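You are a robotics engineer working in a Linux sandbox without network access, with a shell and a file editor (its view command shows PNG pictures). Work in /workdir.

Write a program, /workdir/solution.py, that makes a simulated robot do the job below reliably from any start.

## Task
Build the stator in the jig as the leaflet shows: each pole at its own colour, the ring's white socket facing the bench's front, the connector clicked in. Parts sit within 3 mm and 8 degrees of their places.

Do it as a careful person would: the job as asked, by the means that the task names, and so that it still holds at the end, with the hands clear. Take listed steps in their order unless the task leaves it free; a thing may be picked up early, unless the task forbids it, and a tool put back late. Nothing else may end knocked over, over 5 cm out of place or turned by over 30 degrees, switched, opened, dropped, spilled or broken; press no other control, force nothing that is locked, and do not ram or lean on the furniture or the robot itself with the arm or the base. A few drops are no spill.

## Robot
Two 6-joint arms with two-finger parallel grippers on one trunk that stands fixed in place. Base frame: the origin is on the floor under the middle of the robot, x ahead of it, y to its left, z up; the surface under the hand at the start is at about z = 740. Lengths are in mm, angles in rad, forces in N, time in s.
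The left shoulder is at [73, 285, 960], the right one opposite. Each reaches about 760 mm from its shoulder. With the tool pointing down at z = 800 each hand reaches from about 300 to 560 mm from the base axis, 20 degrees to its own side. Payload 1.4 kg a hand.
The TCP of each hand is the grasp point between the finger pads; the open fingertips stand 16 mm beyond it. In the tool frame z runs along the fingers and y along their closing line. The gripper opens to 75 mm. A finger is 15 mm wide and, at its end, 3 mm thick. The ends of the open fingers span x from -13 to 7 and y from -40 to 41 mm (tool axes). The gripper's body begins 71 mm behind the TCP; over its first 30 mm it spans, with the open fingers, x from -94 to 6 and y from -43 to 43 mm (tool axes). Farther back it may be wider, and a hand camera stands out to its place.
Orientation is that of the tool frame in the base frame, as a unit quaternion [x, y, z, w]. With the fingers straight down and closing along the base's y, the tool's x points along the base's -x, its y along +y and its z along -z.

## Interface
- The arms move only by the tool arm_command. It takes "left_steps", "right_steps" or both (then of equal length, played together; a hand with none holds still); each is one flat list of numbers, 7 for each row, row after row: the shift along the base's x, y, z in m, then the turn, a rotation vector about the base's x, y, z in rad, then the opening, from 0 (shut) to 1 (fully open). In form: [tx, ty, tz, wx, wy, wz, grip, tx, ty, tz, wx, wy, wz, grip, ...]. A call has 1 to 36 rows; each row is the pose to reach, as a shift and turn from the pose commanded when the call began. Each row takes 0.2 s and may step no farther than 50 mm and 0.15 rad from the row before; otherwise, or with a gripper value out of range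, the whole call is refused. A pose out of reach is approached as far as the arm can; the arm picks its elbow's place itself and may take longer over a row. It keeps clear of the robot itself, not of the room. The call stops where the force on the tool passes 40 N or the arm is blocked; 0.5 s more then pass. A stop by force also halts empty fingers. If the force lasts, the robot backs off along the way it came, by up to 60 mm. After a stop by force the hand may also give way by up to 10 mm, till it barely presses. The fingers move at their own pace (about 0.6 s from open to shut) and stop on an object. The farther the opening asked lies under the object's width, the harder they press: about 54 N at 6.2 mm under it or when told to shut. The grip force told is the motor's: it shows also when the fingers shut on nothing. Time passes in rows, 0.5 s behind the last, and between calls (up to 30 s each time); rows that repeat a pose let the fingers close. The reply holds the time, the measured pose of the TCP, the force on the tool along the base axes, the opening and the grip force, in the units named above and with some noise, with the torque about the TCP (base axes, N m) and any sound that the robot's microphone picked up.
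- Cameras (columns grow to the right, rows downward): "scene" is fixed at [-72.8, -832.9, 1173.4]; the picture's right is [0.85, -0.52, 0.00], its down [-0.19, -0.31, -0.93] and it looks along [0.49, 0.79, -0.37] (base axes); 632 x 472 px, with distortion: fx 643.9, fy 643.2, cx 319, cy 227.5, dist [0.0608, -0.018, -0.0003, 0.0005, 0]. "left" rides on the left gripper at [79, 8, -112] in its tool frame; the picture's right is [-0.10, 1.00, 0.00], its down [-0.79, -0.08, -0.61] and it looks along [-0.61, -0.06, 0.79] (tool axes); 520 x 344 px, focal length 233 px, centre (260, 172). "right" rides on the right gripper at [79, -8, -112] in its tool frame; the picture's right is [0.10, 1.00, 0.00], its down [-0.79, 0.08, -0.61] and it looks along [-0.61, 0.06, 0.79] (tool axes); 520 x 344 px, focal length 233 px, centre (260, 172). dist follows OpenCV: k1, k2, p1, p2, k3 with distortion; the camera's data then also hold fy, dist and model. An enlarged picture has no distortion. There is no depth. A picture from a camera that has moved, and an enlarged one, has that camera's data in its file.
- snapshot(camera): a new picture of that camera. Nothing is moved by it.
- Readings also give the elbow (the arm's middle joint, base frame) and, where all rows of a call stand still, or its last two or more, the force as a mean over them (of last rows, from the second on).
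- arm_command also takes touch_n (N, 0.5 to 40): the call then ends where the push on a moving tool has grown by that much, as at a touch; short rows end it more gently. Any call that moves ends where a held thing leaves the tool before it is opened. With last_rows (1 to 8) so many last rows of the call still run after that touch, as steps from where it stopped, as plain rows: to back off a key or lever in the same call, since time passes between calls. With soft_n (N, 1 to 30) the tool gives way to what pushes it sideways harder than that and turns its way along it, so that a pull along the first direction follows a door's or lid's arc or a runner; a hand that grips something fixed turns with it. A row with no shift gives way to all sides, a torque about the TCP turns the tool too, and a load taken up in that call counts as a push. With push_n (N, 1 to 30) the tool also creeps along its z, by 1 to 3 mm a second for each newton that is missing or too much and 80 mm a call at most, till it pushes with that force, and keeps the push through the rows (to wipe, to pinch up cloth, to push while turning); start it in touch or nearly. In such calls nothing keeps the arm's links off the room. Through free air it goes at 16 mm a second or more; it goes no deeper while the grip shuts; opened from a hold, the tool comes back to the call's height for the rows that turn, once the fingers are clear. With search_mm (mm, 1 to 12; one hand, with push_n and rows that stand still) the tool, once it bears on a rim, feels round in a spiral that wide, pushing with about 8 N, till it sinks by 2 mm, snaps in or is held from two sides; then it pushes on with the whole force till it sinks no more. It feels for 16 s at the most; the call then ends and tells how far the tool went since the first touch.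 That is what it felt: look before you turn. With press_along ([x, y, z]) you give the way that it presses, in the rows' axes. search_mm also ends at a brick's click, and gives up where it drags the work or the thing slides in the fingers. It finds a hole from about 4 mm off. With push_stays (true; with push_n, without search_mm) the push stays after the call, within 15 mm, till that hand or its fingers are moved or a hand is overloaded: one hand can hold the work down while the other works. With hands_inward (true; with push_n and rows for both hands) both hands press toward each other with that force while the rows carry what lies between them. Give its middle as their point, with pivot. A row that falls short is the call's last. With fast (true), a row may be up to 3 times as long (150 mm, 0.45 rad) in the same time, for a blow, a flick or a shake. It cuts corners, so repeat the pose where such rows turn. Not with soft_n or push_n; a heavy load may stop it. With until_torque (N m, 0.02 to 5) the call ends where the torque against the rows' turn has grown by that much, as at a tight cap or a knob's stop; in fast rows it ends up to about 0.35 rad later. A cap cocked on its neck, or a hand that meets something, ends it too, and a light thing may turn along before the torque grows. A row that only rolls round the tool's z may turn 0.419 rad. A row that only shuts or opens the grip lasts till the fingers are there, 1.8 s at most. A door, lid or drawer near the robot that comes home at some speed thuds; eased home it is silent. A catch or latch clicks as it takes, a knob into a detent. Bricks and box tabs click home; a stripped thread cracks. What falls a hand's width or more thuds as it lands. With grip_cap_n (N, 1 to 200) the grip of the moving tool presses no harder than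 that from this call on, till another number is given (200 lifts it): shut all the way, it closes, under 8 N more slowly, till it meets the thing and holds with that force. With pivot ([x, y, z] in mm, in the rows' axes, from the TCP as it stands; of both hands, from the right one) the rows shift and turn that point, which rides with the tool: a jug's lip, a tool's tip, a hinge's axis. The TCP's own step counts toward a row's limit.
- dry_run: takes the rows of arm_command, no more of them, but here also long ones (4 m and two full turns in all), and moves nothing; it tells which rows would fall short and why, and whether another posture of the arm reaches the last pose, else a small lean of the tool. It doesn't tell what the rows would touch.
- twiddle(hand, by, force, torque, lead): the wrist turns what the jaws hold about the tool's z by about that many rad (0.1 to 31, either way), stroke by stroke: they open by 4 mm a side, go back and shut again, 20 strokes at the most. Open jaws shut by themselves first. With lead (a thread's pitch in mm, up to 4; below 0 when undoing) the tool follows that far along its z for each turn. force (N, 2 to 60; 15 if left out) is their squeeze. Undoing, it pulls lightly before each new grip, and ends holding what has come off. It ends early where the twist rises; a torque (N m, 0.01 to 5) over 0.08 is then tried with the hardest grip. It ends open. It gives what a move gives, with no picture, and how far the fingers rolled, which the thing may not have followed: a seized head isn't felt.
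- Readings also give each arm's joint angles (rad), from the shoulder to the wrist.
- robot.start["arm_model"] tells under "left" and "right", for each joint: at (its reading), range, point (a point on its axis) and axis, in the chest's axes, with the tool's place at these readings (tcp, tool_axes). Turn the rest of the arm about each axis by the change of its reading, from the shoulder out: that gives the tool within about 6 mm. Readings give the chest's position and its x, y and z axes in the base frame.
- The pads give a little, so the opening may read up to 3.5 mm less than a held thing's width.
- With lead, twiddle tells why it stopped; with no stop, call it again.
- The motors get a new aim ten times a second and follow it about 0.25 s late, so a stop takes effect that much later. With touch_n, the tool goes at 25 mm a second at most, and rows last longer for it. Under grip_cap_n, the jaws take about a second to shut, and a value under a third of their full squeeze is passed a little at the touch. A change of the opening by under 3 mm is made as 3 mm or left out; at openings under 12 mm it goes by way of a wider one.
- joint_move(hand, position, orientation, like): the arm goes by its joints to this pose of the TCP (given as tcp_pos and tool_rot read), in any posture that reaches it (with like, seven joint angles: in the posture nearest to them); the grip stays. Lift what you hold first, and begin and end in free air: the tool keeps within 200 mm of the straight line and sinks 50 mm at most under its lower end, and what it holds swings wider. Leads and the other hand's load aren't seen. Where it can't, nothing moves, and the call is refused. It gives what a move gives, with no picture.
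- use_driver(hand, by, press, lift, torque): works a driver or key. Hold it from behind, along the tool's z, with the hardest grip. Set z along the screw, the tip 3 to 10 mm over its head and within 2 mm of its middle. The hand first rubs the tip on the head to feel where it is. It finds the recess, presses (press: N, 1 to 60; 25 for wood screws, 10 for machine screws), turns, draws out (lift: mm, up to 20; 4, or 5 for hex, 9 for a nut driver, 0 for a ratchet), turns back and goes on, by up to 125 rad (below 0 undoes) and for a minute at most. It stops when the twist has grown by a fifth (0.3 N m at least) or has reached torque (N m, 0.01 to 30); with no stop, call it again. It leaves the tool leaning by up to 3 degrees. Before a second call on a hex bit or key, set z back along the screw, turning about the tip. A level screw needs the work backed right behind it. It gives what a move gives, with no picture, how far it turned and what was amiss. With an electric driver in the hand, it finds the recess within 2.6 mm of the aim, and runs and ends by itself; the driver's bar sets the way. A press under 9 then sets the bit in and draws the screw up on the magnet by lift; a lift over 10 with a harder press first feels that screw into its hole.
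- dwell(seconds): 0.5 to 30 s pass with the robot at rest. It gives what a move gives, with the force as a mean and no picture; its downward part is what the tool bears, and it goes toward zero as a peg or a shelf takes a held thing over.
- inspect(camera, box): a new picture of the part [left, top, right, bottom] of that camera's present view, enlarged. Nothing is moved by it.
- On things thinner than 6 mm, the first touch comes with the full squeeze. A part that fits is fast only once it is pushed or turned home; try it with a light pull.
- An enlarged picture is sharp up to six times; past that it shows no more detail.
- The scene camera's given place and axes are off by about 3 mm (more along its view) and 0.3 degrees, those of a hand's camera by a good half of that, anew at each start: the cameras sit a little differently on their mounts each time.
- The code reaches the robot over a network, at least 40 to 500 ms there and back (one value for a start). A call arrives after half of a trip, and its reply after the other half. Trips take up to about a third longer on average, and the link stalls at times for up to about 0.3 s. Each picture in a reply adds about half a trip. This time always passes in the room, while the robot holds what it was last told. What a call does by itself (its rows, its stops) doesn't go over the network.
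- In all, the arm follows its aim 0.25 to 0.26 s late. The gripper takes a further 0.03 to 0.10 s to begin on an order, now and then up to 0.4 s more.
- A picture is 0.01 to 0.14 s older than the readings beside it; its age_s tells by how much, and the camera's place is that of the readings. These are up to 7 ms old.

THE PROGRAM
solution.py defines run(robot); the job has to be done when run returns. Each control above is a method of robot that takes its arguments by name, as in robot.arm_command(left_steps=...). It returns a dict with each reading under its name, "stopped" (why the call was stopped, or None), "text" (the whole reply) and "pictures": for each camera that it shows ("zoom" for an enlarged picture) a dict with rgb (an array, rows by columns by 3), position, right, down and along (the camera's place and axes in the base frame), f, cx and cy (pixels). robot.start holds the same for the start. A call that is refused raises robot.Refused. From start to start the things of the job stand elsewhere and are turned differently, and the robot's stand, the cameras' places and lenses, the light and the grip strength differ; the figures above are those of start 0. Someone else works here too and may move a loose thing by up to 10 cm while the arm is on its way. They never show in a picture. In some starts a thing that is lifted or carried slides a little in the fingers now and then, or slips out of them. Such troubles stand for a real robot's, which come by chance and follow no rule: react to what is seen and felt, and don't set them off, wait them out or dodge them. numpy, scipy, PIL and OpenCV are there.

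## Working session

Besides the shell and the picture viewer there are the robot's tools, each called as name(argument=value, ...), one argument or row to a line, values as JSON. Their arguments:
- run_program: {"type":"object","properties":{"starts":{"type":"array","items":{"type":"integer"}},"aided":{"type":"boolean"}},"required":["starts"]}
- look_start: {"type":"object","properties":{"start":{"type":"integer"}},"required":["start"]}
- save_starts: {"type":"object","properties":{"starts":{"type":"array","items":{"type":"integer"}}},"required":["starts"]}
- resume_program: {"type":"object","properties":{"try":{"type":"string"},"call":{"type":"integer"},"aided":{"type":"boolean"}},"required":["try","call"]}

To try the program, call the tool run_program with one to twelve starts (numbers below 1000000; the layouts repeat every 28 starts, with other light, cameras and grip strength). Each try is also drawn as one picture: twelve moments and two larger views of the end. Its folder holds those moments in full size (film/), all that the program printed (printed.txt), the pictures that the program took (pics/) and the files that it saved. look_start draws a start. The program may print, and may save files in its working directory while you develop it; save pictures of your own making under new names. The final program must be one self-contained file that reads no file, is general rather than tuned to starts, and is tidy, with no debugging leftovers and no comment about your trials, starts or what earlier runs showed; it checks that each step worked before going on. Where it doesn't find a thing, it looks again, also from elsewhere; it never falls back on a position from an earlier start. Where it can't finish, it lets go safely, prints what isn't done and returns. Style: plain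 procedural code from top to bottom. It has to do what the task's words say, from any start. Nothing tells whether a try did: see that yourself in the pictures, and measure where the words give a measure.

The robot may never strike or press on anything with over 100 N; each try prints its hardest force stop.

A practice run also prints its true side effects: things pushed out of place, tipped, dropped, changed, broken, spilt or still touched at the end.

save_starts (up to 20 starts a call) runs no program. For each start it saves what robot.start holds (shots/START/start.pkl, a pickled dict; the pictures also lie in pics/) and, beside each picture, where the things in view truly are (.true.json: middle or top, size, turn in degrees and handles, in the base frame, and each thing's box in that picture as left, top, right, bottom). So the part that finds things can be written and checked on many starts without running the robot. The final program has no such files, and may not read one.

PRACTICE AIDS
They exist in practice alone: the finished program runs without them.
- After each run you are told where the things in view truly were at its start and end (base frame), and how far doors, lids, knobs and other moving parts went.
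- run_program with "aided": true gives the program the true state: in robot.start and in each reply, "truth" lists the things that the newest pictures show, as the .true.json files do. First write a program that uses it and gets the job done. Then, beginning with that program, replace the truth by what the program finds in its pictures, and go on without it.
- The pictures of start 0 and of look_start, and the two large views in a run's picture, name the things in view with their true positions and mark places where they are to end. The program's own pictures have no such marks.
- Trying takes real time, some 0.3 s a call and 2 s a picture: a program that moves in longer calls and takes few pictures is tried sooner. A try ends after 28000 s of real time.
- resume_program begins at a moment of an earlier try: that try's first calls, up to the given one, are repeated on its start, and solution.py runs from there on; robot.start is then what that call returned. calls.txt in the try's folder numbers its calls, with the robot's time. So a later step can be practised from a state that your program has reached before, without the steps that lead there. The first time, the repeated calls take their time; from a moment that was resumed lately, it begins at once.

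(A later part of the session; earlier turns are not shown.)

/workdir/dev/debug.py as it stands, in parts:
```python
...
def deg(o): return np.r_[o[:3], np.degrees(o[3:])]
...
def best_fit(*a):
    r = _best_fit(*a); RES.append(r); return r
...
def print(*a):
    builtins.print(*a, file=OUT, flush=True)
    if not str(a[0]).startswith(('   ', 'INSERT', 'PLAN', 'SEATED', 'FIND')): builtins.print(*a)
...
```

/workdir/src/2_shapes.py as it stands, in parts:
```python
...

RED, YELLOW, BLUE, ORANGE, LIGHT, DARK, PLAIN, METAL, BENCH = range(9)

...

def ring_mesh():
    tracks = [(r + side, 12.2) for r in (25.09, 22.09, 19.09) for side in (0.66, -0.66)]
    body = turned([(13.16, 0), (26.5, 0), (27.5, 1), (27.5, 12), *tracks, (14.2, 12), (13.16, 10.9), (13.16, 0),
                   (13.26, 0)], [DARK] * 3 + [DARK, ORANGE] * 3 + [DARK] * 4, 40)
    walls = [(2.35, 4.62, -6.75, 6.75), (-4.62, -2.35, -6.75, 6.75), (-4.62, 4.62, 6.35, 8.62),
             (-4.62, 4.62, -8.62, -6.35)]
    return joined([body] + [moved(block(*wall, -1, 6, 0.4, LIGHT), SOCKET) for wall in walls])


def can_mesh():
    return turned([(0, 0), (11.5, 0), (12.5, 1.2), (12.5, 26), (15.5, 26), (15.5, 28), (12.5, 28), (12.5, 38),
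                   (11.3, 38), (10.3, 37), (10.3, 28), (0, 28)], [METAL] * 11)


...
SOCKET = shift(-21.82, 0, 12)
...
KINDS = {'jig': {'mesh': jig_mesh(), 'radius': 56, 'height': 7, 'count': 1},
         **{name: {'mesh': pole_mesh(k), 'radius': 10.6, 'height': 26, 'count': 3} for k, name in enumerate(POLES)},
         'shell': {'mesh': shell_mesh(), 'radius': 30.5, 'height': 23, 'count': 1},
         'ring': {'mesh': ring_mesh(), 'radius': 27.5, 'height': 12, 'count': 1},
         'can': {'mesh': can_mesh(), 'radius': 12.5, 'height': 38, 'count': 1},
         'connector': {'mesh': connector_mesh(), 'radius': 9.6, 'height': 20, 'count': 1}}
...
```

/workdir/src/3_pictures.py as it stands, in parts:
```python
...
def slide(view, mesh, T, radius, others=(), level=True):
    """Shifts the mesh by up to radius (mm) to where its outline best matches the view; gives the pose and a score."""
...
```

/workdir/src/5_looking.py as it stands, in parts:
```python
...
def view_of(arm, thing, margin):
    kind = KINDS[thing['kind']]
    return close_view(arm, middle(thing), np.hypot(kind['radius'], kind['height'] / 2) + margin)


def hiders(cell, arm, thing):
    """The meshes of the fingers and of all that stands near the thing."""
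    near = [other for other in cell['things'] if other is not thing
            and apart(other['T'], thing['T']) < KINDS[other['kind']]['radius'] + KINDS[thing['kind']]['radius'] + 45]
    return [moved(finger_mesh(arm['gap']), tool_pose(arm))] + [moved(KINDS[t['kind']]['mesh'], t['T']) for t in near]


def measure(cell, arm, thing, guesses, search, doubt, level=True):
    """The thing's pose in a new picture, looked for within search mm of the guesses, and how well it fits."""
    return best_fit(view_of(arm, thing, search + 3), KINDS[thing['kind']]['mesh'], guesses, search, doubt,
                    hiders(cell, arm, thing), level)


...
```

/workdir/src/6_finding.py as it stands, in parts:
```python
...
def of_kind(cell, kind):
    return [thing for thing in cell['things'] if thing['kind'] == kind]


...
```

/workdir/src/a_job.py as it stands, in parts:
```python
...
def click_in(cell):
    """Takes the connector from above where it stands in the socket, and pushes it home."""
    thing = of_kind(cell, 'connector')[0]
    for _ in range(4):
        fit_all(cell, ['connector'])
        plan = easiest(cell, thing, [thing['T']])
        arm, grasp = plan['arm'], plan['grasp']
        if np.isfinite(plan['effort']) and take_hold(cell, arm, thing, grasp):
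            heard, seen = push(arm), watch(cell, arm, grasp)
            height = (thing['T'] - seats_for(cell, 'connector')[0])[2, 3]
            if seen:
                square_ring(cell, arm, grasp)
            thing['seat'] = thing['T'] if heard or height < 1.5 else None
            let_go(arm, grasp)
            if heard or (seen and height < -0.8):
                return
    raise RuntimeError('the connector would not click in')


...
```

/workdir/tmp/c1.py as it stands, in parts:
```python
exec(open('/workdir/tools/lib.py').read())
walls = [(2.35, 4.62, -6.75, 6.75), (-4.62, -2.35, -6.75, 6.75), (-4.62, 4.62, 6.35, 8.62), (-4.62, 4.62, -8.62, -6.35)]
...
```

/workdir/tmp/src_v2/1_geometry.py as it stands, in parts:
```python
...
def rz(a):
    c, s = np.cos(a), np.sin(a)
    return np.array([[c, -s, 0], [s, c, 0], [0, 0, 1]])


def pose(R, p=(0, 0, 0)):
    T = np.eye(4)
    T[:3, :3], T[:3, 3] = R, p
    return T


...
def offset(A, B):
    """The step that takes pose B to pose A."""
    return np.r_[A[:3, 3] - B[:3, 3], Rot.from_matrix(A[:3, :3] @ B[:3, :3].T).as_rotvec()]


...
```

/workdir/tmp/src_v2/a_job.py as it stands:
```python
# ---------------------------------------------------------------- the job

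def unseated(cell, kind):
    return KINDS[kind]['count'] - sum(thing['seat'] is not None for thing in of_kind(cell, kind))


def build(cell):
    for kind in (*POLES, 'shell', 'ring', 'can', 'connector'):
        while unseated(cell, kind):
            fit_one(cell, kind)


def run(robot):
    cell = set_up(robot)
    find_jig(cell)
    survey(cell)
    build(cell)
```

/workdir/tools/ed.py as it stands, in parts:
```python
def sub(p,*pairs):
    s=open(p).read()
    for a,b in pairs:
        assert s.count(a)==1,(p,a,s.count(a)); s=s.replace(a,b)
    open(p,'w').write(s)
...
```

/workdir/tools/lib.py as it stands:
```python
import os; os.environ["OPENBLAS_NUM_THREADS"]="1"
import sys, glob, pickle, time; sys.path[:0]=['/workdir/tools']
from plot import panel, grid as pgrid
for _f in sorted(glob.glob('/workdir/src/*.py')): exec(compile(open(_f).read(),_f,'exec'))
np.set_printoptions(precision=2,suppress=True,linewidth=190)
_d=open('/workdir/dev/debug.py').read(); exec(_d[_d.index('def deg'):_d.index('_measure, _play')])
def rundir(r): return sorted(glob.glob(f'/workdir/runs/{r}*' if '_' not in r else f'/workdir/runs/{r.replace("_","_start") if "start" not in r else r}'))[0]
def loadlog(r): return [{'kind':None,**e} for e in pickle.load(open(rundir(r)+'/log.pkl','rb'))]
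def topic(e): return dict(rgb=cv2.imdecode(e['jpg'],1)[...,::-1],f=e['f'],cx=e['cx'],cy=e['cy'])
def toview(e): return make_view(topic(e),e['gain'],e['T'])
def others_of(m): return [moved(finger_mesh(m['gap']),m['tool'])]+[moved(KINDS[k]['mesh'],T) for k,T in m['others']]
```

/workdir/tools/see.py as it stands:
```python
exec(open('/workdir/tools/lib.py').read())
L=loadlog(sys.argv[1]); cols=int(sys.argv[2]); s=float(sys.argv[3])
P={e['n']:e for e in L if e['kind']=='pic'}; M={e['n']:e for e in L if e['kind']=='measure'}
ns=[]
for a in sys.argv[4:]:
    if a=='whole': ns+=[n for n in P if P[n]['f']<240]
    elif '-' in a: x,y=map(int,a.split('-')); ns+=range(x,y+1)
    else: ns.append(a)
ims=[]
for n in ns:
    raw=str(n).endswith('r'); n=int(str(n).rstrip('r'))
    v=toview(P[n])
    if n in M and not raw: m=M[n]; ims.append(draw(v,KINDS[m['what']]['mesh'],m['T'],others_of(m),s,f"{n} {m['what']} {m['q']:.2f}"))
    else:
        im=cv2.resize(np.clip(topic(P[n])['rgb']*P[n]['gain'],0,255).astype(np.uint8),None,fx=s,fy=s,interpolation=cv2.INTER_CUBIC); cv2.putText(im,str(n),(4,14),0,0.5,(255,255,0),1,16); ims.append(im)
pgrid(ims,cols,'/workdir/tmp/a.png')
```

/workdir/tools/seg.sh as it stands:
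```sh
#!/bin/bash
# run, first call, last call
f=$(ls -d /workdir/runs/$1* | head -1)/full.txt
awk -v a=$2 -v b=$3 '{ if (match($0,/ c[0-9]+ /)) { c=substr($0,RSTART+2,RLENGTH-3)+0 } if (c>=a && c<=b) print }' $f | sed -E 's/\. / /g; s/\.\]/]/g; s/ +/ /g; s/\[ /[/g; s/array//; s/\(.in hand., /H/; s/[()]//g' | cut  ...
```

View /workdir/tmp/a.png

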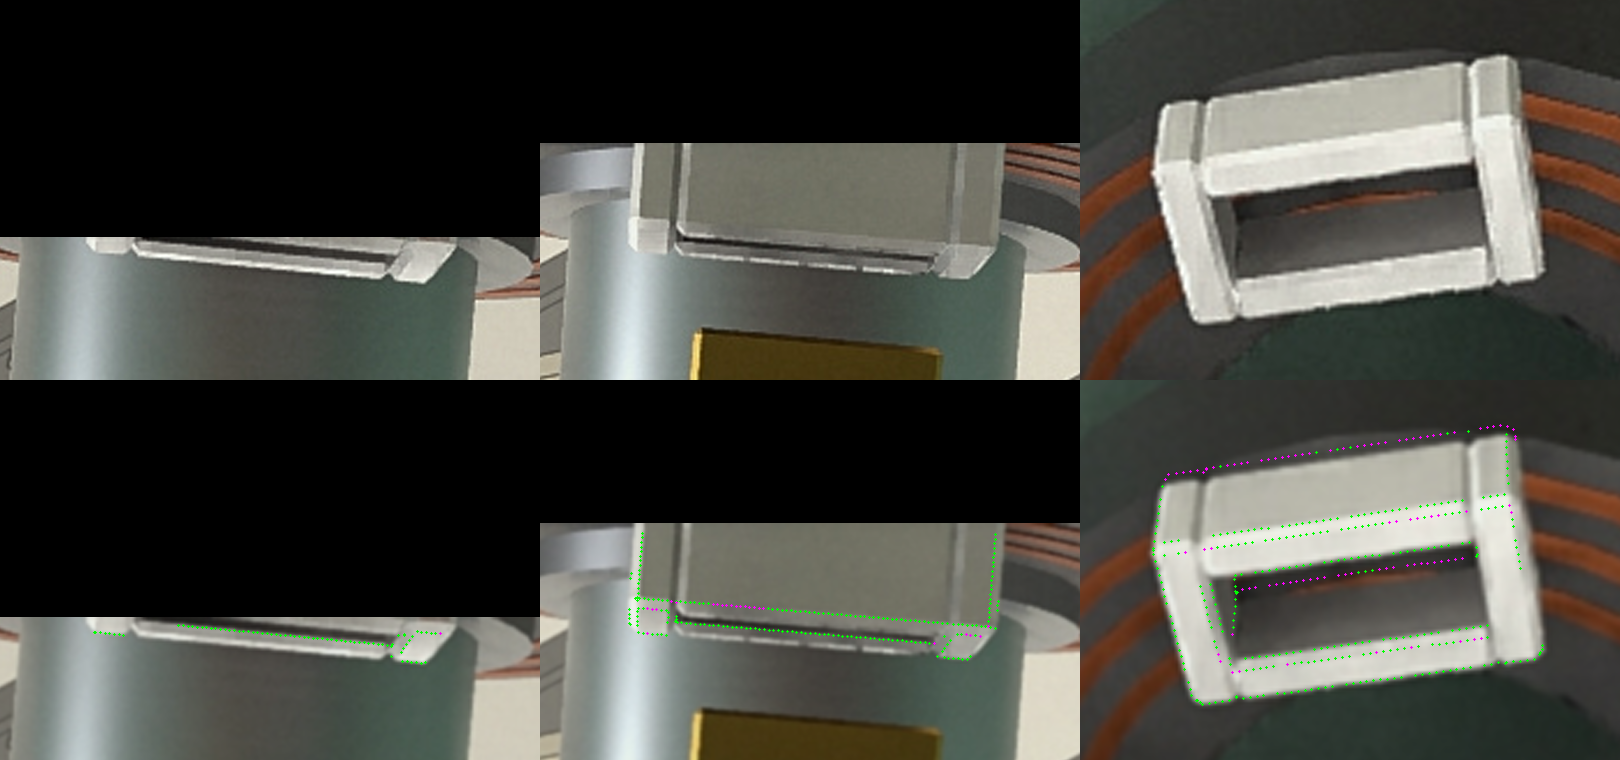

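```bash
cd /workdir && cat > tmp/c2.py <<'E'
exec(open('/workdir/tools/lib.py').read())
src=open('/workdir/src/2_shapes.py').read(); i=src.index('def ring_mesh'); j=src.index('def can_mesh')
exec(src[i:j].replace('ring_mesh','rm2').replace('0.4, LIGHT','0.4, METAL').replace('6.75','6.35'))
m2=rm2(); ims=[]
for r,ns in (('021',(8,11,14,17,20)),('020',(86,89,95,101,121,142,146))):
  L=loadlog(r); P={e['n']:e for e in L if e['kind']=='pic'}; M={e['n']:e for e in L if e['kind']=='measure'}
  if r=='021': R0=M[11]['T']
  for n in ns:
    m=dict(M[n]); v=toview(P[n]); m['others']=[o for o in m['others'] if o[0]!='ring']; oth=others_of(m)
    A=np.linspace(-.24,.24,13)
    for mesh in (KINDS['ring']['mesh'],m2):
        sc=[slide(v,mesh,R0@pose(rz(a)),2,oth)[1] for a in A]
        T,q=best_fit(v,mesh,[R0@pose(rz(a)) for a in A],2,[2,2,2,.005,.005,.05],oth)
        print(n,np.rint(np.array(sc)*100).astype(int),round(q,2),deg(offset(T,R0))[[0,1,2,5]])
E
python3 tmp/c2.py
```

```text
8 [61 61 63 55 55 55 56 66 56 48 45 47 49] 0.84 [-0.2  -0.04 -0.07  1.72]
8 [63 54 54 60 64 61 67 59 62 59 53 61 57] 0.9 [-0.1  -0.03 -0.09 -0.1 ]
11 [40 38 46 42 33 43 44 40 39 44 44 42 34] 0.77 [ 0.14 -0.   -0.04 -7.96]
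11 [47 47 48 46 54 45 54 57 60 46 47 45 47] 0.85 [ 0.09 -0.02 -0.02 -0.17]
14 [38 32 35 28 38 37 34 29 32 37 40 32 35] 0.74 [ 0.01 -0.03  0.03 -4.33]
14 [35 41 47 45 47 38 55 53 49 45 44 37 38] 0.83 [ 0.22 -0.03 -0.   -0.09]
17 [33 33 34 33 36 37 36 30 29 35 40 36 29] 0.81 [ 0.18 -0.04 -0.01 -0.03]
17 [36 37 39 39 45 43 60 47 46 45 40 42 41] 0.82 [ 0.27 -0.05 -0.03 -0.07]
20 [31 23 26 22 19 28 20 27 27 26 23 23 19] 0.56 [ 0.08  0.33 -0.21  2.31]
20 [36 37 38 41 44 42 55 54 50 50 51 37 35] 0.77 [-0.01  0.32 -0.18  2.08]
86 [ 89  78  91  87 103  88 104  90  99  83  96  87  88] 0.92 [ 0.33 -0.23 -0.32  0.11]
86 [105  96  93 110 103  98 113 109  98  92 105 100 110] 0.9 [ 0.48 -0.22 -0.42  0.15]
89 [24 27 27 25 27 26 28 24 30 20 24 21 18] 0.46 [ 1.08  1.07  0.65 -0.98]
89 [40 38 43 37 31 33 39 29 32 34 33 30 24] 0.45 [ 0.22  1.24 -0.06 -1.15]
95 [25 27 20 23 20 29 26 23 26 27 22 27 20] 0.44 [ 0.96 -0.27 -0.07 -1.84]
95 [39 30 37 30 34 32 33 29 33 25 25 29 32] 0.42 [  0.1   -0.57  -0.56 -13.53]
101 [28 26 29 30 25 38 29 21 21 22 18 18 17] 0.43 [ 1.23  1.18  0.2  -0.59]
101 [40 45 45 41 38 45 31 32 32 25 26 24 23] 0.41 [  0.47   1.     0.09 -11.32]
121 [21 26 29 21 20 27 21 19 16 23 15 14 21] 0.56 [-0.16  1.44  1.5  -2.44]
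121 [40 42 43 39 42 47 38 39 40 37 35 30 40] 0.59 [ 0.04 -0.59  1.27 -4.44]
142 [39 42 41 40 46 37 36 29 33 30 19 20 20] 0.43 [-0.38  0.35 -0.17 -9.55]
142 [41 41 47 44 43 40 41 40 33 27 28 22 23] 0.39 [-0.34  0.55 -0.61 -8.74]
146 [13  9 10 18  3 11 11  4 12 15  9  6  6] 0.24 [-0.05  0.74  2.1   6.84]
146 [15 13 21 16 12 17 24 11  7 14 15 19 13] 0.16 [ 0.16  1.77  0.4  -9.76]
```

```bash
cd /workdir && cat > tmp/e1.py <<'E'
exec(open('/workdir/tools/ed.py').read())
sub('src/2_shapes.py',("def ring_mesh():","def ring_mesh(socket_paint):"),("-1, 6, 0.4, LIGHT), SOCKET)","-1, 6, 0.4, socket_paint), SOCKET)"),("'mesh': ring_mesh(),","'mesh': ring_mesh(LIGHT),"),
("[(2.35, 4.62, -6.75, 6.75), (-4.62, -2.35, -6.75, 6.75),","[(2.35, 4.62, -6.35, 6.35), (-4.62, -2.35, -6.35, 6.35),"),
("RED, YELLOW, BLUE, ORANGE,","# PLAIN and METAL have no colour to go by; METAL is looked for by its edges alone.\nRED, YELLOW, BLUE, ORANGE,"))
sub('src/5_looking.py',("""    return best_fit(view_of(arm, thing, search + 3), KINDS[thing['kind']]['mesh'], guesses, search, doubt,
                    hiders(cell, arm, thing), level)""","""    mesh = thing.get('mesh', KINDS[thing['kind']]['mesh'])
    return best_fit(view_of(arm, thing, search + 3), mesh, guesses, search, doubt, hiders(cell, arm, thing), level)"""))
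sub('src/a_job.py',("    thing = of_kind(cell, 'connector')[0]\n","    thing = of_kind(cell, 'connector')[0]\n    of_kind(cell, 'ring')[0]['mesh'] = ring_mesh(METAL)  # seen from low down, the socket is too shaded to look white\n"))
E
python3 tmp/e1.py && ./mk.sh
```

```text
(no output)
```

run_program(
  starts=[1,2,4,7,10,12],
)

```text
start 1: the program ran to its end; ended at 2897 s after 2531 calls; force stops 0; side effects: none; picture: runs/023_start1/film.png
truly, at the start (base frame, mm): red wound pole middle [357.0, -50.0, 753.0], turned 161.0 degrees; yellow wound pole middle [543.0, -78.0, 753.0], turned -169.0 degrees; blue wound pole middle [446.0, -4.0, 753.0], turned -154.0 degrees; red wound pole middle [418.0, -55.0, 753.0], turned 145.0 degrees; yellow wound pole middle [514.0, 68.0, 753.0], turned -38.0 degrees; blue wound pole middle [467.0, -44.0, 753.0], turned -142.0 degrees; red wound pole middle [406.0, 140.0, 753.0], turned 0.0 degrees; yellow wound pole middle [410.0, 65.0, 753.0], turned -172.0 degrees; blue wound pole middle [347.0, 75.0, 753.0], turned -131.0 degrees; stator shell middle [543.0, -215.0, 751.0], turned -130.0 degrees; bus ring middle [340.0, -355.0, 749.0], turned 70.0 degrees; rotor can middle [419.0, -236.0, 759.0], turned 18.0 degrees; phase connector middle [413.0, -325.0, 744.0], turned 75.0 degrees
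truly, at the end (base frame, mm): red wound pole middle [424.0, -141.0, 767.0], turned -180.0 degrees; yellow wound pole middle [430.0, -153.0, 767.0], turned -140.0 degrees; blue wound pole middle [463.0, -134.0, 767.0], turned 20.0 degrees; yellow wound pole middle [490.0, -164.0, 761.0], turned 55.0 degrees; blue wound pole middle [506.0, -138.0, 753.0], turned 169.0 degrees; red wound pole middle [455.0, -158.0, 767.0], turned -62.0 degrees; yellow wound pole middle [441.0, -120.0, 767.0], turned 102.0 degrees; blue wound pole middle [429.0, -127.0, 767.0], turned 141.0 degrees; stator shell middle [543.0, -215.0, 751.0], turned -130.0 degrees; bus ring middle [340.0, -355.0, 749.0], turned 70.0 degrees; rotor can middle [419.0, -236.0, 759.0], turned 18.0 degrees; phase connector middle [413.0, -325.0, 744.0], turned 75.0 degrees
Not finished: no hand can get at the blue pole. Not fitted: blue pole, shell, ring, can, connector.
wall 4476 cpu 260 calls 2531

start 2: the program ran to its end; ended at 825 s after 605 calls; force stops 0; side effects: none; picture: runs/023_start2/film.png
truly, at the start (base frame, mm): red wound pole middle [475.0, 20.0, 753.0], turned 86.0 degrees; yellow wound pole middle [393.0, 113.0, 753.0], turned -108.0 degrees; blue wound pole middle [499.0, 99.0, 753.0], turned 165.0 degrees; red wound pole middle [549.0, 96.0, 753.0], turned 137.0 degrees; yellow wound pole middle [494.0, 163.0, 753.0], turned -173.0 degrees; blue wound pole middle [335.0, 58.0, 753.0], turned -159.0 degrees; red wound pole middle [556.0, 196.0, 753.0], turned 87.0 degrees; yellow wound pole middle [428.0, 125.0, 753.0], turned 177.0 degrees; blue wound pole middle [485.0, 252.0, 753.0], turned -71.0 degrees; stator shell middle [402.0, -114.0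, 751.0], turned -49.0 degrees; bus ring middle [386.0, -218.0, 749.0], turned -42.0 degrees; rotor can middle [379.0, -32.0, 759.0], turned 131.0 degrees; phase connector middle [610.0, -219.0, 744.0], turned 178.0 degrees
truly, at the end (base frame, mm): red wound pole middle [474.0, -40.0, 767.0], turned -180.0 degrees; yellow wound pole middle [479.0, -53.0, 767.0], turned -140.0 degrees; blue wound pole middle [513.0, -34.0, 767.0], turned 20.0 degrees; red wound pole middle [505.0, -58.0, 767.0], turned -60.0 degrees; yellow wound pole middle [513.0, -47.0, 767.0], turned -19.0 degrees; blue wound pole middle [479.0, -27.0, 767.0], turned 140.0 degrees; red wound pole middle [505.0, -23.0, 767.0], turned 59.0 degrees; yellow wound pole middle [492.0, -20.0, 767.0], turned 99.0 degrees; blue wound pole middle [491.0, -61.0, 767.0], turned -101.0 degrees; stator shell middle [494.0, -41.0, 773.0], turned -51.0 degrees; bus ring middle [494.0, -41.0, 789.0], turned -90.0 degrees; rotor can middle [494.0, -41.0, 785.0], turned 130.0 degrees; phase connector middle [610.0, -219.0, 744.0], turned 178.0 degrees
Not finished: no hand can get at the connector. Not fitted: connector.
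wall 974 cpu 74 calls 605

start 4: the program ran to its end; ended at 663 s after 481 calls; force stops 0; side effects: none; picture: runs/023_start4/film.png
truly, at the start (base frame, mm): red wound pole middle [284.0, 112.0, 753.0], turned 140.0 degrees; yellow wound pole middle [442.0, 96.0, 753.0], turned -148.0 degrees; blue wound pole middle [517.0, 138.0, 753.0], turned 175.0 degrees; red wound pole middle [481.0, 99.0, 753.0], turned 109.0 degrees; yellow wound pole middle [574.0, 124.0, 753.0], turned 160.0 degrees; blue wound pole middle [426.0, 147.0, 753.0], turned -141.0 degrees; red wound pole middle [479.0, 148.0, 753.0], turned 119.0 degrees; yellow wound pole middle [345.0, 131.0, 753.0], turned -160.0 degrees; blue wound pole middle [385.0, 160.0, 753.0], turned -131.0 degrees; stator shell middle [327.0, -122.0, 751.0], turned -51.0 degrees; bus ring middle [406.0, -275.0, 749.0], turned -92.0 degrees; rotor can middle [545.0, 26.0, 759.0], turned -109.0 degrees; phase connector middle [495.0, -225.0, 754.0], turned -90.0 degrees
truly, at the end (base frame, mm): red wound pole middle [424.0, 10.0, 767.0], turned -180.0 degrees; yellow wound pole middle [454.0, 101.0, 747.0], turned -29.0 degrees; blue wound pole middle [517.0, 138.0, 753.0], turned 175.0 degrees; red wound pole middle [455.0, -7.0, 767.0], turned -60.0 degrees; yellow wound pole middle [574.0, 124.0, 753.0], turned 160.0 degrees; blue wound pole middle [426.0, 147.0, 753.0], turned -141.0 degrees; red wound pole middle [455.0, 28.0, 767.0], turned 60.0 degrees; yellow wound pole middle [430.0, -3.0, 767.0], turned -140.0 degrees; blue wound pole middle [385.0, 160.0, 753.0], turned -131.0 degrees; stator shell middle [327.0, -122.0, 751.0], turned -51.0 degrees; bus ring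 middle [406.0, -275.0, 749.0], turned -92.0 degrees; rotor can middle [545.0, 26.0, 759.0], turned -109.0 degrees; phase connector middle [495.0, -225.0, 754.0], turned -90.0 degrees
  !! call 230 ['stopped in row 31 (left hand): the held thing left the tool; the commanded pose is now the measured one']
Not finished: the yellow pole would not go in. Not fitted: yellow pole, blue pole, shell, ring, can, connector.
wall 740 cpu 91 calls 481

start 7: the program ran to its end; ended at 370 s after 242 calls; force stops 0; side effects: none; picture: runs/023_start7/film.png
truly, at the start (base frame, mm): red wound pole middle [444.0, 69.0, 753.0], turned -177.0 degrees; yellow wound pole middle [396.0, 64.0, 753.0], turned 102.0 degrees; blue wound pole middle [632.0, 139.0, 753.0], turned 171.0 degrees; red wound pole middle [583.0, 85.0, 753.0], turned 163.0 degrees; yellow wound pole middle [474.0, 140.0, 753.0], turned 110.0 degrees; blue wound pole middle [444.0, 181.0, 753.0], turned 127.0 degrees; red wound pole middle [567.0, 185.0, 753.0], turned 41.0 degrees; yellow wound pole middle [513.0, 184.0, 753.0], turned 177.0 degrees; blue wound pole middle [565.0, 281.0, 753.0], turned -174.0 degrees; stator shell middle [528.0, -129.0, 751.0], turned 26.0 degrees; bus ring middle [427.0, -273.0, 749.0], turned -74.0 degrees; rotor can middle [578.0, 21.0, 759.0], turned -178.0 degrees; phase connector middle [545.0, -225.0, 754.0], turned -90.0 degrees
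truly, at the end (base frame, mm): red wound pole middle [474.0, 9.0, 767.0], turned -179.0 degrees; yellow wound pole middle [396.0, 64.0, 753.0], turned 102.0 degrees; blue wound pole middle [632.0, 139.0, 753.0], turned 171.0 degrees; red wound pole middle [583.0, 85.0, 753.0], turned 163.0 degrees; yellow wound pole middle [528.0, 102.0, 753.0], turned 132.0 degrees; blue wound pole middle [444.0, 181.0, 753.0], turned 127.0 degrees; red wound pole middle [505.0, 28.0, 767.0], turned 60.0 degrees; yellow wound pole middle [513.0, 184.0, 753.0], turned 177.0 degrees; blue wound pole middle [565.0, 281.0, 753.0], turned -174.0 degrees; stator shell middle [528.0, -129.0, 751.0], turned 26.0 degrees; bus ring middle [427.0, -273.0, 749.0], turned -74.0 degrees; rotor can middle [578.0, 21.0, 759.0], turned -178.0 degrees; phase connector middle [545.0, -225.0, 754.0], turned -90.0 degrees
Not finished: no hand can get at the red pole. Not fitted: red pole, yellow pole, blue pole, shell, ring, can, connector.
wall 416 cpu 61 calls 242

start 10: the program ran to its end; ended at 1320 s after 1208 calls; force stops 0; side effects: none; picture: runs/023_start10/film.png
truly, at the start (base frame, mm): red wound pole middle [424.0, -137.0, 753.0], turned 175.0 degrees; yellow wound pole middle [526.0, -71.0, 753.0], turned -117.0 degrees; blue wound pole middle [545.0, -35.0, 753.0], turned 171.0 degrees; red wound pole middle [367.0, -66.0, 753.0], turned 159.0 degrees; yellow wound pole middle [546.0, 8.0, 753.0], turned -156.0 degrees; blue wound pole middle [400.0, -14.0, 753.0], turned 168.0 degrees; red wound pole middle [647.0, -22.0, 753.0], turned -150.0 degrees; yellow wound pole middle [300.0, 57.0, 753.0], turned 148.0 degrees; blue wound pole middle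 [418.0, 105.0, 753.0], turned -130.0 degrees; stator shell middle [330.0, -161.0, 751.0], turned -86.0 degrees; bus ring middle [300.0, -253.0, 749.0], turned 28.0 degrees; rotor can middle [430.0, -455.0, 759.0], turned 8.0 degrees; phase connector middle [495.0, -362.0, 744.0], turned -123.0 degrees; nine-pole stator leaflet middle [751.0, -278.0, 873.0], turned -102.0 degrees
truly, at the end (base frame, mm): red wound pole middle [506.0, -122.0, 767.0], turned 59.0 degrees; yellow wound pole middle [515.0, -147.0, 767.0], turned -20.0 degrees; blue wound pole middle [515.0, -133.0, 767.0], turned 19.0 degrees; red wound pole middle [476.0, -140.0, 767.0], turned -179.0 degrees; yellow wound pole middle [480.0, -153.0, 767.0], turned -140.0 degrees; blue wound pole middle [480.0, -127.0, 767.0], turned 140.0 degrees; red wound pole middle [506.0, -157.0, 767.0], turned -60.0 degrees; yellow wound pole middle [492.0, -120.0, 767.0], turned 98.0 degrees; blue wound pole middle [492.0, -160.0, 767.0], turned -101.0 degrees; stator shell middle [496.0, -139.0, 773.0], turned -166.0 degrees; bus ring middle [496.0, -139.0, 789.0], turned -91.0 degrees; rotor can middle [496.0, -140.0, 785.0], turned 9.0 degrees; phase connector middle [474.0, -139.0, 803.0], turned 90.0 degrees
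  !! call 252 ['stopped in row 12 (right hand): the held thing left the tool; the commanded pose is now the measured one']
  !! call 1195 ['heard: snap']
The stator is built.
wall 1999 cpu 172 calls 1208

start 12: the program ran to its end; ended at 567 s after 424 calls; force stops 0; side effects: none; picture: runs/023_start12/film.png
truly, at the start (base frame, mm): red wound pole middle [399.0, 80.0, 753.0], turned 34.0 degrees; yellow wound pole middle [553.0, 35.0, 753.0], turned -177.0 degrees; blue wound pole middle [503.0, 70.0, 753.0], turned -161.0 degrees; red wound pole middle [502.0, 150.0, 753.0], turned -141.0 degrees; yellow wound pole middle [585.0, 119.0, 753.0], turned -155.0 degrees; blue wound pole middle [414.0, 36.0, 753.0], turned -160.0 degrees; red wound pole middle [622.0, 85.0, 753.0], turned -101.0 degrees; yellow wound pole middle [389.0, 199.0, 753.0], turned -149.0 degrees; blue wound pole middle [486.0, 224.0, 753.0], turned -132.0 degrees; stator shell middle [233.0, -200.0, 751.0], turned 4.0 degrees; bus ring middle [408.0, -227.0, 749.0], turned -61.0 degrees; rotor can middle [541.0, -111.0, 759.0], turned -80.0 degrees; phase connector middle [529.0, -299.0, 747.0], turned -116.0 degrees
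truly, at the end (base frame, mm): red wound pole middle [506.0, -22.0, 767.0], turned 59.0 degrees; yellow wound pole middle [553.0, 35.0, 753.0], turned -177.0 degrees; blue wound pole middle [503.0, 70.0, 753.0], turned -161.0 degrees; red wound pole middle [474.0, -40.0, 767.0], turned -180.0 degrees; yellow wound pole middle [491.0, -18.0, 772.0], turned 101.0 degrees; blue wound pole middle [414.0, 36.0, 753.0], turned -160.0 degrees; red wound pole middle [505.0, -57.0, 767.0], turned -60.0 degrees; yellow wound pole middle [479.0, -53.0, 767.0], turned -140.0 degrees; blue wound pole middle [486.0, 224.0, 753.0], turned -132.0 degrees; bus ring middle [408.0, -227.0, 749.0], turned -61.0 degrees; rotor can middle [541.0, -111.0, 759.0], turned -80.0 degrees; phase connector middle [529.0, -299.0, 747.0], turned -116.0 degrees
Not finished: not found: yellow pole. Not fitted: yellow pole, blue pole, shell, ring, can, connector.
wall 648 cpu 59 calls 424
```

```bash
cd /workdir && cat > tools/ov.sh <<'E'
#!/bin/bash
f=$(ls -d /workdir/runs/${1/_/_start} | head -1)/full.txt
grep -E '^(PLAN|INSERT|SEATED|FIND|  !!)' $f | sed -E 's/\. / /g; s/\.\]/]/g; s/ +/ /g; s/\[ /[/g; s/([0-9]{2,})\.[0-9]+/\1/g; s/ pole//; s/ up \[[^]]* 1 ?\]//; s/ q \[.*//' | grep -v 'INSERT.*True' | sed -E 's/(SEATED.*True) released at \[[^ ]+ [^ ]+ ([^ ]+).*/\1 \2/' | cut -c1-${2:-150}
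E
chmod +x tools/ov.sh; sed -i 's|runs/$1\*|runs/${1/_/_start}*|' tools/seg.sh; tools/ov.sh 023_1 | head -60
```

```text
FIND c34 survey
FIND c58 surveyed [('jig', 436, -151, 758), ('red', 412, -65, 748), ('red', 399, 128, 753), ('yel', 534, -89, 752), ('yel', 402, 53, 753), ('blu', 340
PLAN c58 red [346 -55 750] right seat [416 -150 754 ] effort 0.35 z [0.03 0.08 -1 ] [0 0.09 -1 ]
SEATED c91 red True -1.08
PLAN c91 red [411 -65 748] right seat [446 -133 754 ] effort 0.68 z [0.1 0.14 -0.98] [0.15 -0.09 -0.98]
SEATED c128 red True -0.64
PLAN c128 red [399 128 752] left bench [268 32 740] effort 3.48 z [0 0 -1] [0 0 -1]
PLAN c145 red [268 31 753] right seat [446 -168 754 ] effort 0.47 z [0 0.09 -1 ] [0.08 0.04 -1 ]
SEATED c174 red True 1.93
PLAN c174 yellow [402 53 753] right seat [433 -130 754 ] effort 1.84 z [-0.05 0.34 -0.94] [0.34 0.06 -0.94]
SEATED c207 yellow True 4.21
PLAN c207 yellow [506 55 753] right seat [455 -157 754 ] effort 3.82 z [0.35 0.45 -0.82] [0.2 0.54 -0.82]
SEATED c241 yellow True -0.52
PLAN c241 yellow [533 -89 752 ] left seat [420 -163 754 ] effort 6.63 z [0.13 -0.7 -0.71] [0.45 -0.54 -0.71]
SEATED c292 yellow True -0.31
PLAN c292 blue [339 63 753] right seat [421 -137 754 ] effort 1.82 z [-0.26 0.22 -0.94] [0.22 0.26 -0.94]
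SEATED c332 blue True 4.21
PLAN c332 blue [458 -56 752] right seat [455 -144 754 ] effort 1.82 z [0.16 -0.2 -0.97] [-0.09 0.24 -0.97]
SEATED c520 blue False released at [1.65 -1.61 4.31 -0.46 -0.27 -0.02] now [2.88 -3.43 3.88 0.05 0.05 0.56]
SEATED c524 blue False released at [2.88 -3.43 3.88 0.05 0.05 0.56] now [0 0 0 0 0 0]
PLAN c525 blue [438 -15 753] right seat [455 -144 754 ] effort 2.49 z [-0.15 0.31 -0.94] [0.12 -0.32 -0.94]
INSERT c1046 False
FIND c1053 survey
FIND c1079 surveyed [('jig', 436, -151, 758), ('red', 447, -134, 766), ('red', 447, -168, 767), ('yel', 422, -163, 767), ('yel', 433, -130, 767), ('bl
PLAN c1079 blue [310 -171 747] right seat [455 -144 754 ] effort 1.03 z [-0.23 -0.13 -0.97] [-0.09 0.24 -0.97]
INSERT c1611 False
PLAN c1618 blue [308 -128 752] right seat [455 -144 754 ] effort 1.04 z [-0.23 0.12 -0.97] [-0.09 0.24 -0.97]
INSERT c2150 False
FIND c2157 again blue [313 -134 767]
FIND c2160 found [293 -150 742] [0.34 -0.94 0 ]
FIND c2160 survey
FIND c2193 surveyed [('jig', 436, -151, 758), ('red', 447, -134, 766), ('red', 447, -168, 767), ('yel', 422, -163, 767), ('yel', 433, -130, 767), ('bl
PLAN c2193 blue [292 -148 746] up [0.34 -0.94 -0 ] right bench [294 -160 740] effort 8.4 z [-0.05 0.77 -0.63] [0.11 -0.63 -0.77]
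PLAN c2222 blue [292 -161 751] right seat [455 -144 754 ] effort 0.99 z [0 -0.26 -0.97] [-0.09 0.24 -0.97]
SEATED c2530 blue True 2.78
PLAN c2530 blue [462 -145 762] left seat [432 -170 754 ] effort inf z [0.27 -0.72 -0.64] [-0.75 0.14 -0.64]
```

```bash
cd /workdir && tools/ov.sh 023_12; tools/ov.sh 023_4 | tail -22 | head -14
```

```text
FIND c36 survey
FIND c58 surveyed [('jig', 494, -37, 758), ('red', 496, 153, 752), ('red', 396, 80, 753), ('yel', 383, 199, 752), ('yel', 550, 39, 753), ('blu', 480, 
PLAN c58 red [396 80 753 ] left seat [503 -19 754 ] effort 2.18 z [0.25 -0.34 -0.91] [0.37 -0.2 -0.91]
SEATED c107 red True 2.87
PLAN c107 red [496 153 751] left seat [473 -37 754 ] effort 2.32 z [0.27 -0.32 -0.91] [0.01 -0.42 -0.91]
SEATED c139 red True 1.79
PLAN c139 red [618 90 751] left bench [374 -30 740] effort 8.31 z [0.56 -0.1 -0.82] [0.57 -0 -0.82]
PLAN c157 red [371 -29 753] right seat [504 -53 754 ] effort 1.25 z [0.26 -0 -0.97] [0.22 0.13 -0.97]
SEATED c212 red True 1.25
PLAN c212 yellow [382 198 752] left seat [478 -50 754 ] effort 2.06 z [0.23 -0.36 -0.91] [0.28 -0.32 -0.91]
SEATED c261 yellow True -0.37
PLAN c261 yellow [580 123 751] left bench [330 68 740] effort 7.71 z [0.19 -0.38 -0.91] [-0 -0.42 -0.91]
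PLAN c293 yellow [329 69 751] right seat [490 -16 754 ] effort 1.57 z [0 0.34 -0.94] [0.34 0.07 -0.94]
SEATED c330 yellow False released at [0.33 0.31 3.47 8.1 2.65 -1.09] now [0 0 0 0 0 0]
SEATED c334 yellow False released at [0 0 0 0 0 0] now [0 0 0 0 0 0]
FIND c335 again yellow [490 -16 767 ]
FIND c360 survey
PLAN c200 yellow [443 102 752] left bench [376 98 740] effort 4.29 z [0.05 -0.07 -1 ] [0.04 0.08 -1 ]
PLAN c218 yellow [374 98 750] left seat [446 37 754 ] effort 1.43 z [-0.17 -0.3 -0.94] [0.33 0.08 -0.94]
 !! call 230 ['stopped in row 31 (left hand): the held thing left the tool; the commanded pose is now the measured one']
INSERT c230 False
FIND c233 again yellow [434 51 810]
FIND c237 found [455 108 746 ] [0.34 0.94 -0 ]
PLAN c237 yellow [455 108 746 ] up [0.34 0.94 -0 ] right bench [376 98 740] effort 9.26 z [0.44 0.64 -0.63] [0.63 -0.11 -0.77]
FIND c276 survey
FIND c311 surveyed [('jig', 451, 18, 758), ('red', 462, 1, 766), ('red', 461, 36, 766), ('yel', 437, 4, 767), ('red', 431, 17, 766), ('yel', 455, 109,
PLAN c311 yellow [574 137 753] right seat [446 37 754 ] effort 8.61 z [0.22 0.73 -0.64] [0.75 0.17 -0.64]
PLAN c320 yellow [455 108 746] up [0.34 0.94 -0 ] right bench [376 98 740] effort 9.24 z [0.44 0.64 -0.63] [0.63 -0.11 -0.77]
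FIND c329 survey
FIND c363 surveyed [('jig', 451, 18, 758), ('red', 462, 1, 766), ('red', 461, 36, 766), ('yel', 437, 4, 767), ('red', 431, 17, 766), ('yel', 456, 109,
PLAN c363 yellow [574 137 752] right seat [446 37 754 ] effort 8.68 z [0.22 0.73 -0.64] [0.75 0.17 -0.64]
```

```bash
cd /workdir && tools/seg.sh 023_1 332 395 130 | grep -v -E '^ #' | head -50; tools/seg.sh 023_1 236 241 100 | tail -3;  tools/seg.sh 023_1 286 292 100 | tail -4; tools/seg.sh 023_1 518 525 100
```

```text
SEATED c332 blue pole True released at [0.81 0.89 4.21 0.19 -0.64 0.34] now [0.51 0.25 0.12 -0.04 0.09 0.67]
PLAN c332 blue pole [458.48 -56.03 752.79] up [-0 -0 1] right seat [455.4 -144.01 754 ] effort 1.82 z [0.16 -0.2 -0.97] [-0.09 0.2
 move c333 t=497.6 right rows 25 to [458.73 -55.98 806.31] err [-1 5 -7 4 -3 4] [0.19 -0.19 -0.83] gap 28.4
 move c335 t=500.2 right rows 4 to [461.3 -56.96 791.91] err [-2 -5 6 -3 -4 -1] [-0.14 -0.78 0.27] gap 28.4
 move c337 t=502.8 right rows 4 to [461.89 -54.52 782.79] err [-0 -6 5 -5 -3 -1] [0.46 0.76 1.59] gap 28.4
 tap c339 miss [-0.25 1.01 1.65 -0.43 0.17 -0.05] want [-5 0 0 3 -18 -6] got [-7 0 0 3 -19 -4] gap 28.4
 move c342 t=509.6 right rows 4 to [460.08 -56.79 789.51] err [0 6 3 0 0 0] [-1.43 -1.24 -3.47] gap 13.3
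 move c345 t=523.6 right rows 46 to [463.45 -142 828.06] err [-2 5 -3 -2 2 -1] [1.06 -0.94 -1.67] gap 13.3
 at #202 [6.92 -11.39 38.2 -20.98 -0.23 1.04] 
 move c349 t=528.8 right rows 10 to [463.87 -147.71 823.57] err [-1 2 -2 4 12 1] [-0.33 -1.9 -1.82] gap 13.3
 at #204 [6.76 -1 32.88 -0.77 0.15 -1.9 ] 
 move c352 t=532.2 right rows 5 to [466.66 -144.57 804.6 ] err [0 5 -16 -1 -13 2] [3.91 2 2.28] gap 13.3
 at #206 [11.03 0.31 15.13 0.8 -0.89 -0.32] 
 tap c355 miss [-5.03 -0.31 -2.13 -0.8 0.89 0.32] want [0 0 7 10 12 -5] got [0 0 5 3 15 -4] gap 13.3
 at #208 [7.68 -1.12 12.29 0.21 -0.37 0.01] 
 tap c358 miss [-5.97 0.74 -3.04 -0.32 -0.06 -0.01] want [0 8 0 17 4 -16] got [0 4 2 4 7 -14] gap 13.3
 at #210 [5.42 -2.15 9.6 0.06 -0.27 0.59] 
 tap c361 miss [-3.66 1.76 -0.37 -0.18 -0.16 -0.59] want [0 4 0 14 -5 -3] got [-1 0 2 0 0 -2] gap 13.3
 at #212 [4.84 -2.4 9.36 0.27 -0.37 0.8 ] 
 tap c364 miss [-3.08 2 -0.13 -0.39 -0.06 -0.8 ] want [0 4 0 13 -7 0] got [-2 1 -2 0 -1 0] gap 13.3
 at #214 [4.65 -2.36 9.56 0.52 -0.46 0.74] 
 tap c367 miss [-2.9 1.97 -0.34 -0.64 0.03 -0.74] want [0 4 0 12 -7 2] got [0 0 2 0 -2 2] gap 13.3
 at #216 [4.63 -2.3 9.69 0.76 -0.39 0.66] 
 tap c370 miss [-2.87 1.91 -0.46 -0.87 -0.04 -0.65] want [0 5 0 11 -7 0] got [0 2 -2 2 -4 0] gap 13.3
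 at #218 [4.55 -2.27 10.16 1.19 -0.47 0.53] 
 tap c373 miss [-2.81 1.88 -0.93 -1.31 0.04 -0.52] want [0 6 0 10 -7 0] got [-2 2 0 0 -3 0] gap 13.3
 at #220 [4.57 -2.14 10.26 1.55 -0.46 0.46] 
 tap c376 miss [-2.82 1.75 -1.03 -1.67 0.03 -0.45] want [0 6 0 10 -6 0] got [0 3 -2 3 -5 0] gap 13.3
 at #222 [4.25 -2.15 10.59 1.98 -0.3 0.63] 
 tap c379 miss [-2.51 1.76 -1.37 -2.1 -0.13 -0.62] want [0 6 0 8 -6 0] got [-3 0 0 0 -7 0] gap 13.3
 at #224 [4.12 -2.06 10.62 2.5 -0.34 0.16] 
 move c382 t=560.1 right rows 3 to [460.98 -149 799.16] err [-4 -0 -5 -2 -4 -3] [2.38 -0.96 1.38] gap 13.3
 at #226 [4.25 -2.13 10.41 0.07 -0.88 -0.02] 
 tap c385 miss [-2.5 1.75 -1.19 -0.18 0.45 0.02] want [0 6 0 8 -7 -4] got [-2 4 -2 1 -7 -3] gap 13.3
 at #228 [4.2 -2.03 10.23 0.62 -0.88 -0.05] 
 tap c388 miss [-2.45 1.64 -1.01 -0.73 0.45 0.05] want [0 5 0 8 -6 -4] got [-3 3 -3 4 -5 -2] gap 13.3
 at #230 [4.15 -1.88 10.21 1.09 -0.78 -0.06] 
 tap c391 miss [-2.4 1.49 -0.99 -1.21 0.35 0.06] want [0 5 0 8 -5 -4] got [-2 2 2 0 -5 -4] gap 13.3
 at #232 [4.11 -1.86 10.26 1.48 -0.79 -0.06] 
 tap c394 miss [-2.36 1.47 -1.04 -1.59 0.36 0.07] want [0 5 0 7 -5 -4] got [-2 2 0 0 -5 -1] gap 13.3
 at #234 [4.01 -1.82 10.24 1.87 -0.84 -0.04] 
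 #142 yellow pole q=0.95 [-0.63 0.3 -0.15 -0.02 0.12 0.01] 
SEATED c241 yellow pole True released at [-0.78 0.78 -0.52 0.26 0.34 0.05] now [-0.69 0.06 -0.15 -0.
PLAN c241 yellow pole [533.75 -89.05 752.3 ] up [-0 -0 1] left seat [420.96 -163.73 754 ] effort 6.6
 #171 jig q=0.75 [0.27 -0.11 0.28 0.06 -0.05 -0.09] 
 #172 yellow pole q=0.95 [0.66 0.46 -0.19 -0 -0.12 -0.27] 
SEATED c292 yellow pole True released at [-0.71 1.11 -0.31 0.1 0.51 -0.28] now [-0.8 0.06 -0.19 0.08
PLAN c292 blue pole [339.8 63.36 753.15] up [-0 -0.01 1 ] right seat [421.06 -137.82 754 ] effort 1.
 move c518 t=693.1 right rows 5 to [456.39 -147.81 818 ] err [0 1 4 -0 -0 0] [-1.34 -0.15 -1.36] gap
 #317 jig q=0.94 [0.91 0.08 0.21 0.01 -0.08 -0.01] 
 #318 blue pole q=0.81 [3.87 -2.26 3.88 0.03 0.06 0.56] 
SEATED c520 blue pole False released at [1.65 -1.61 4.31 -0.46 -0.27 -0.02] now [2.88 -3.43 3.88 0.0
 move c521 t=699.4 right rows 19 to [450.38 -146.94 867.22] err [0 3 14 -5 -2 2] [-2.36 -0.43 -4.19]
 #320 identify jig [438 -152 760] True [0.9]
 #321 blue pole q=0.47 [6.53 -1.57 -2.35 -0.04 0.07 0.69] 
SEATED c524 blue pole False released at [2.88 -3.43 3.88 0.05 0.05 0.56] now [0 0 0 0 0 0]
 #322 blue pole q=0.54 [7.19 -1.34 -4.23 0 0.19 0.67] 
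PLAN c525 blue pole [438.04 -15.66 753.04] up [-0 -0 1] right seat [455.4 -144.01 754 ] effort 2.49 
```

```bash
cd /workdir && tools/seg.sh 023_1 342 352 130 | grep -E '^ #'; python3 tools/see.py 023_1 3 1 198 201 202r 207 211 212r 317r 318 321
```

```text
 #199 blue pole q=0.90 [0.01 0.18 -0.73 0.18 -0.34 -0.02] H[-9.58, 0.33, 37.53]
 #200 blue pole q=0.63 [-0.01 0.01 0.07 -0.01 0 0.06] H[-9.56, 0.33, 37.47]
 #201 blue pole q=0.70 [2.47 -7.11 4.96 -19.76 -7.05 1.24] H[-15.73, 0.29, 30.94]
 #202 jig q=0.87 [0.57 2.76 2.2 -0.21 0.24 0.13] 
 #203 blue pole q=0.92 [-0.21 0.07 -0.93 -0.1 -0.13 -2.03] H[-16.14, 0.12, 31.79]
 #204 jig q=0.91 [0.02 -0.86 1.42 -0.04 0.22 -0.14] 
 #205 blue pole q=0.81 [-0 0.08 -0.03 0.25 0.02 0.07] H[-16.1 , 0.15, 31.87]
 #206 jig q=0.92 [-0.39 0.49 0.22 -0.02 0.1 0.17] 
```

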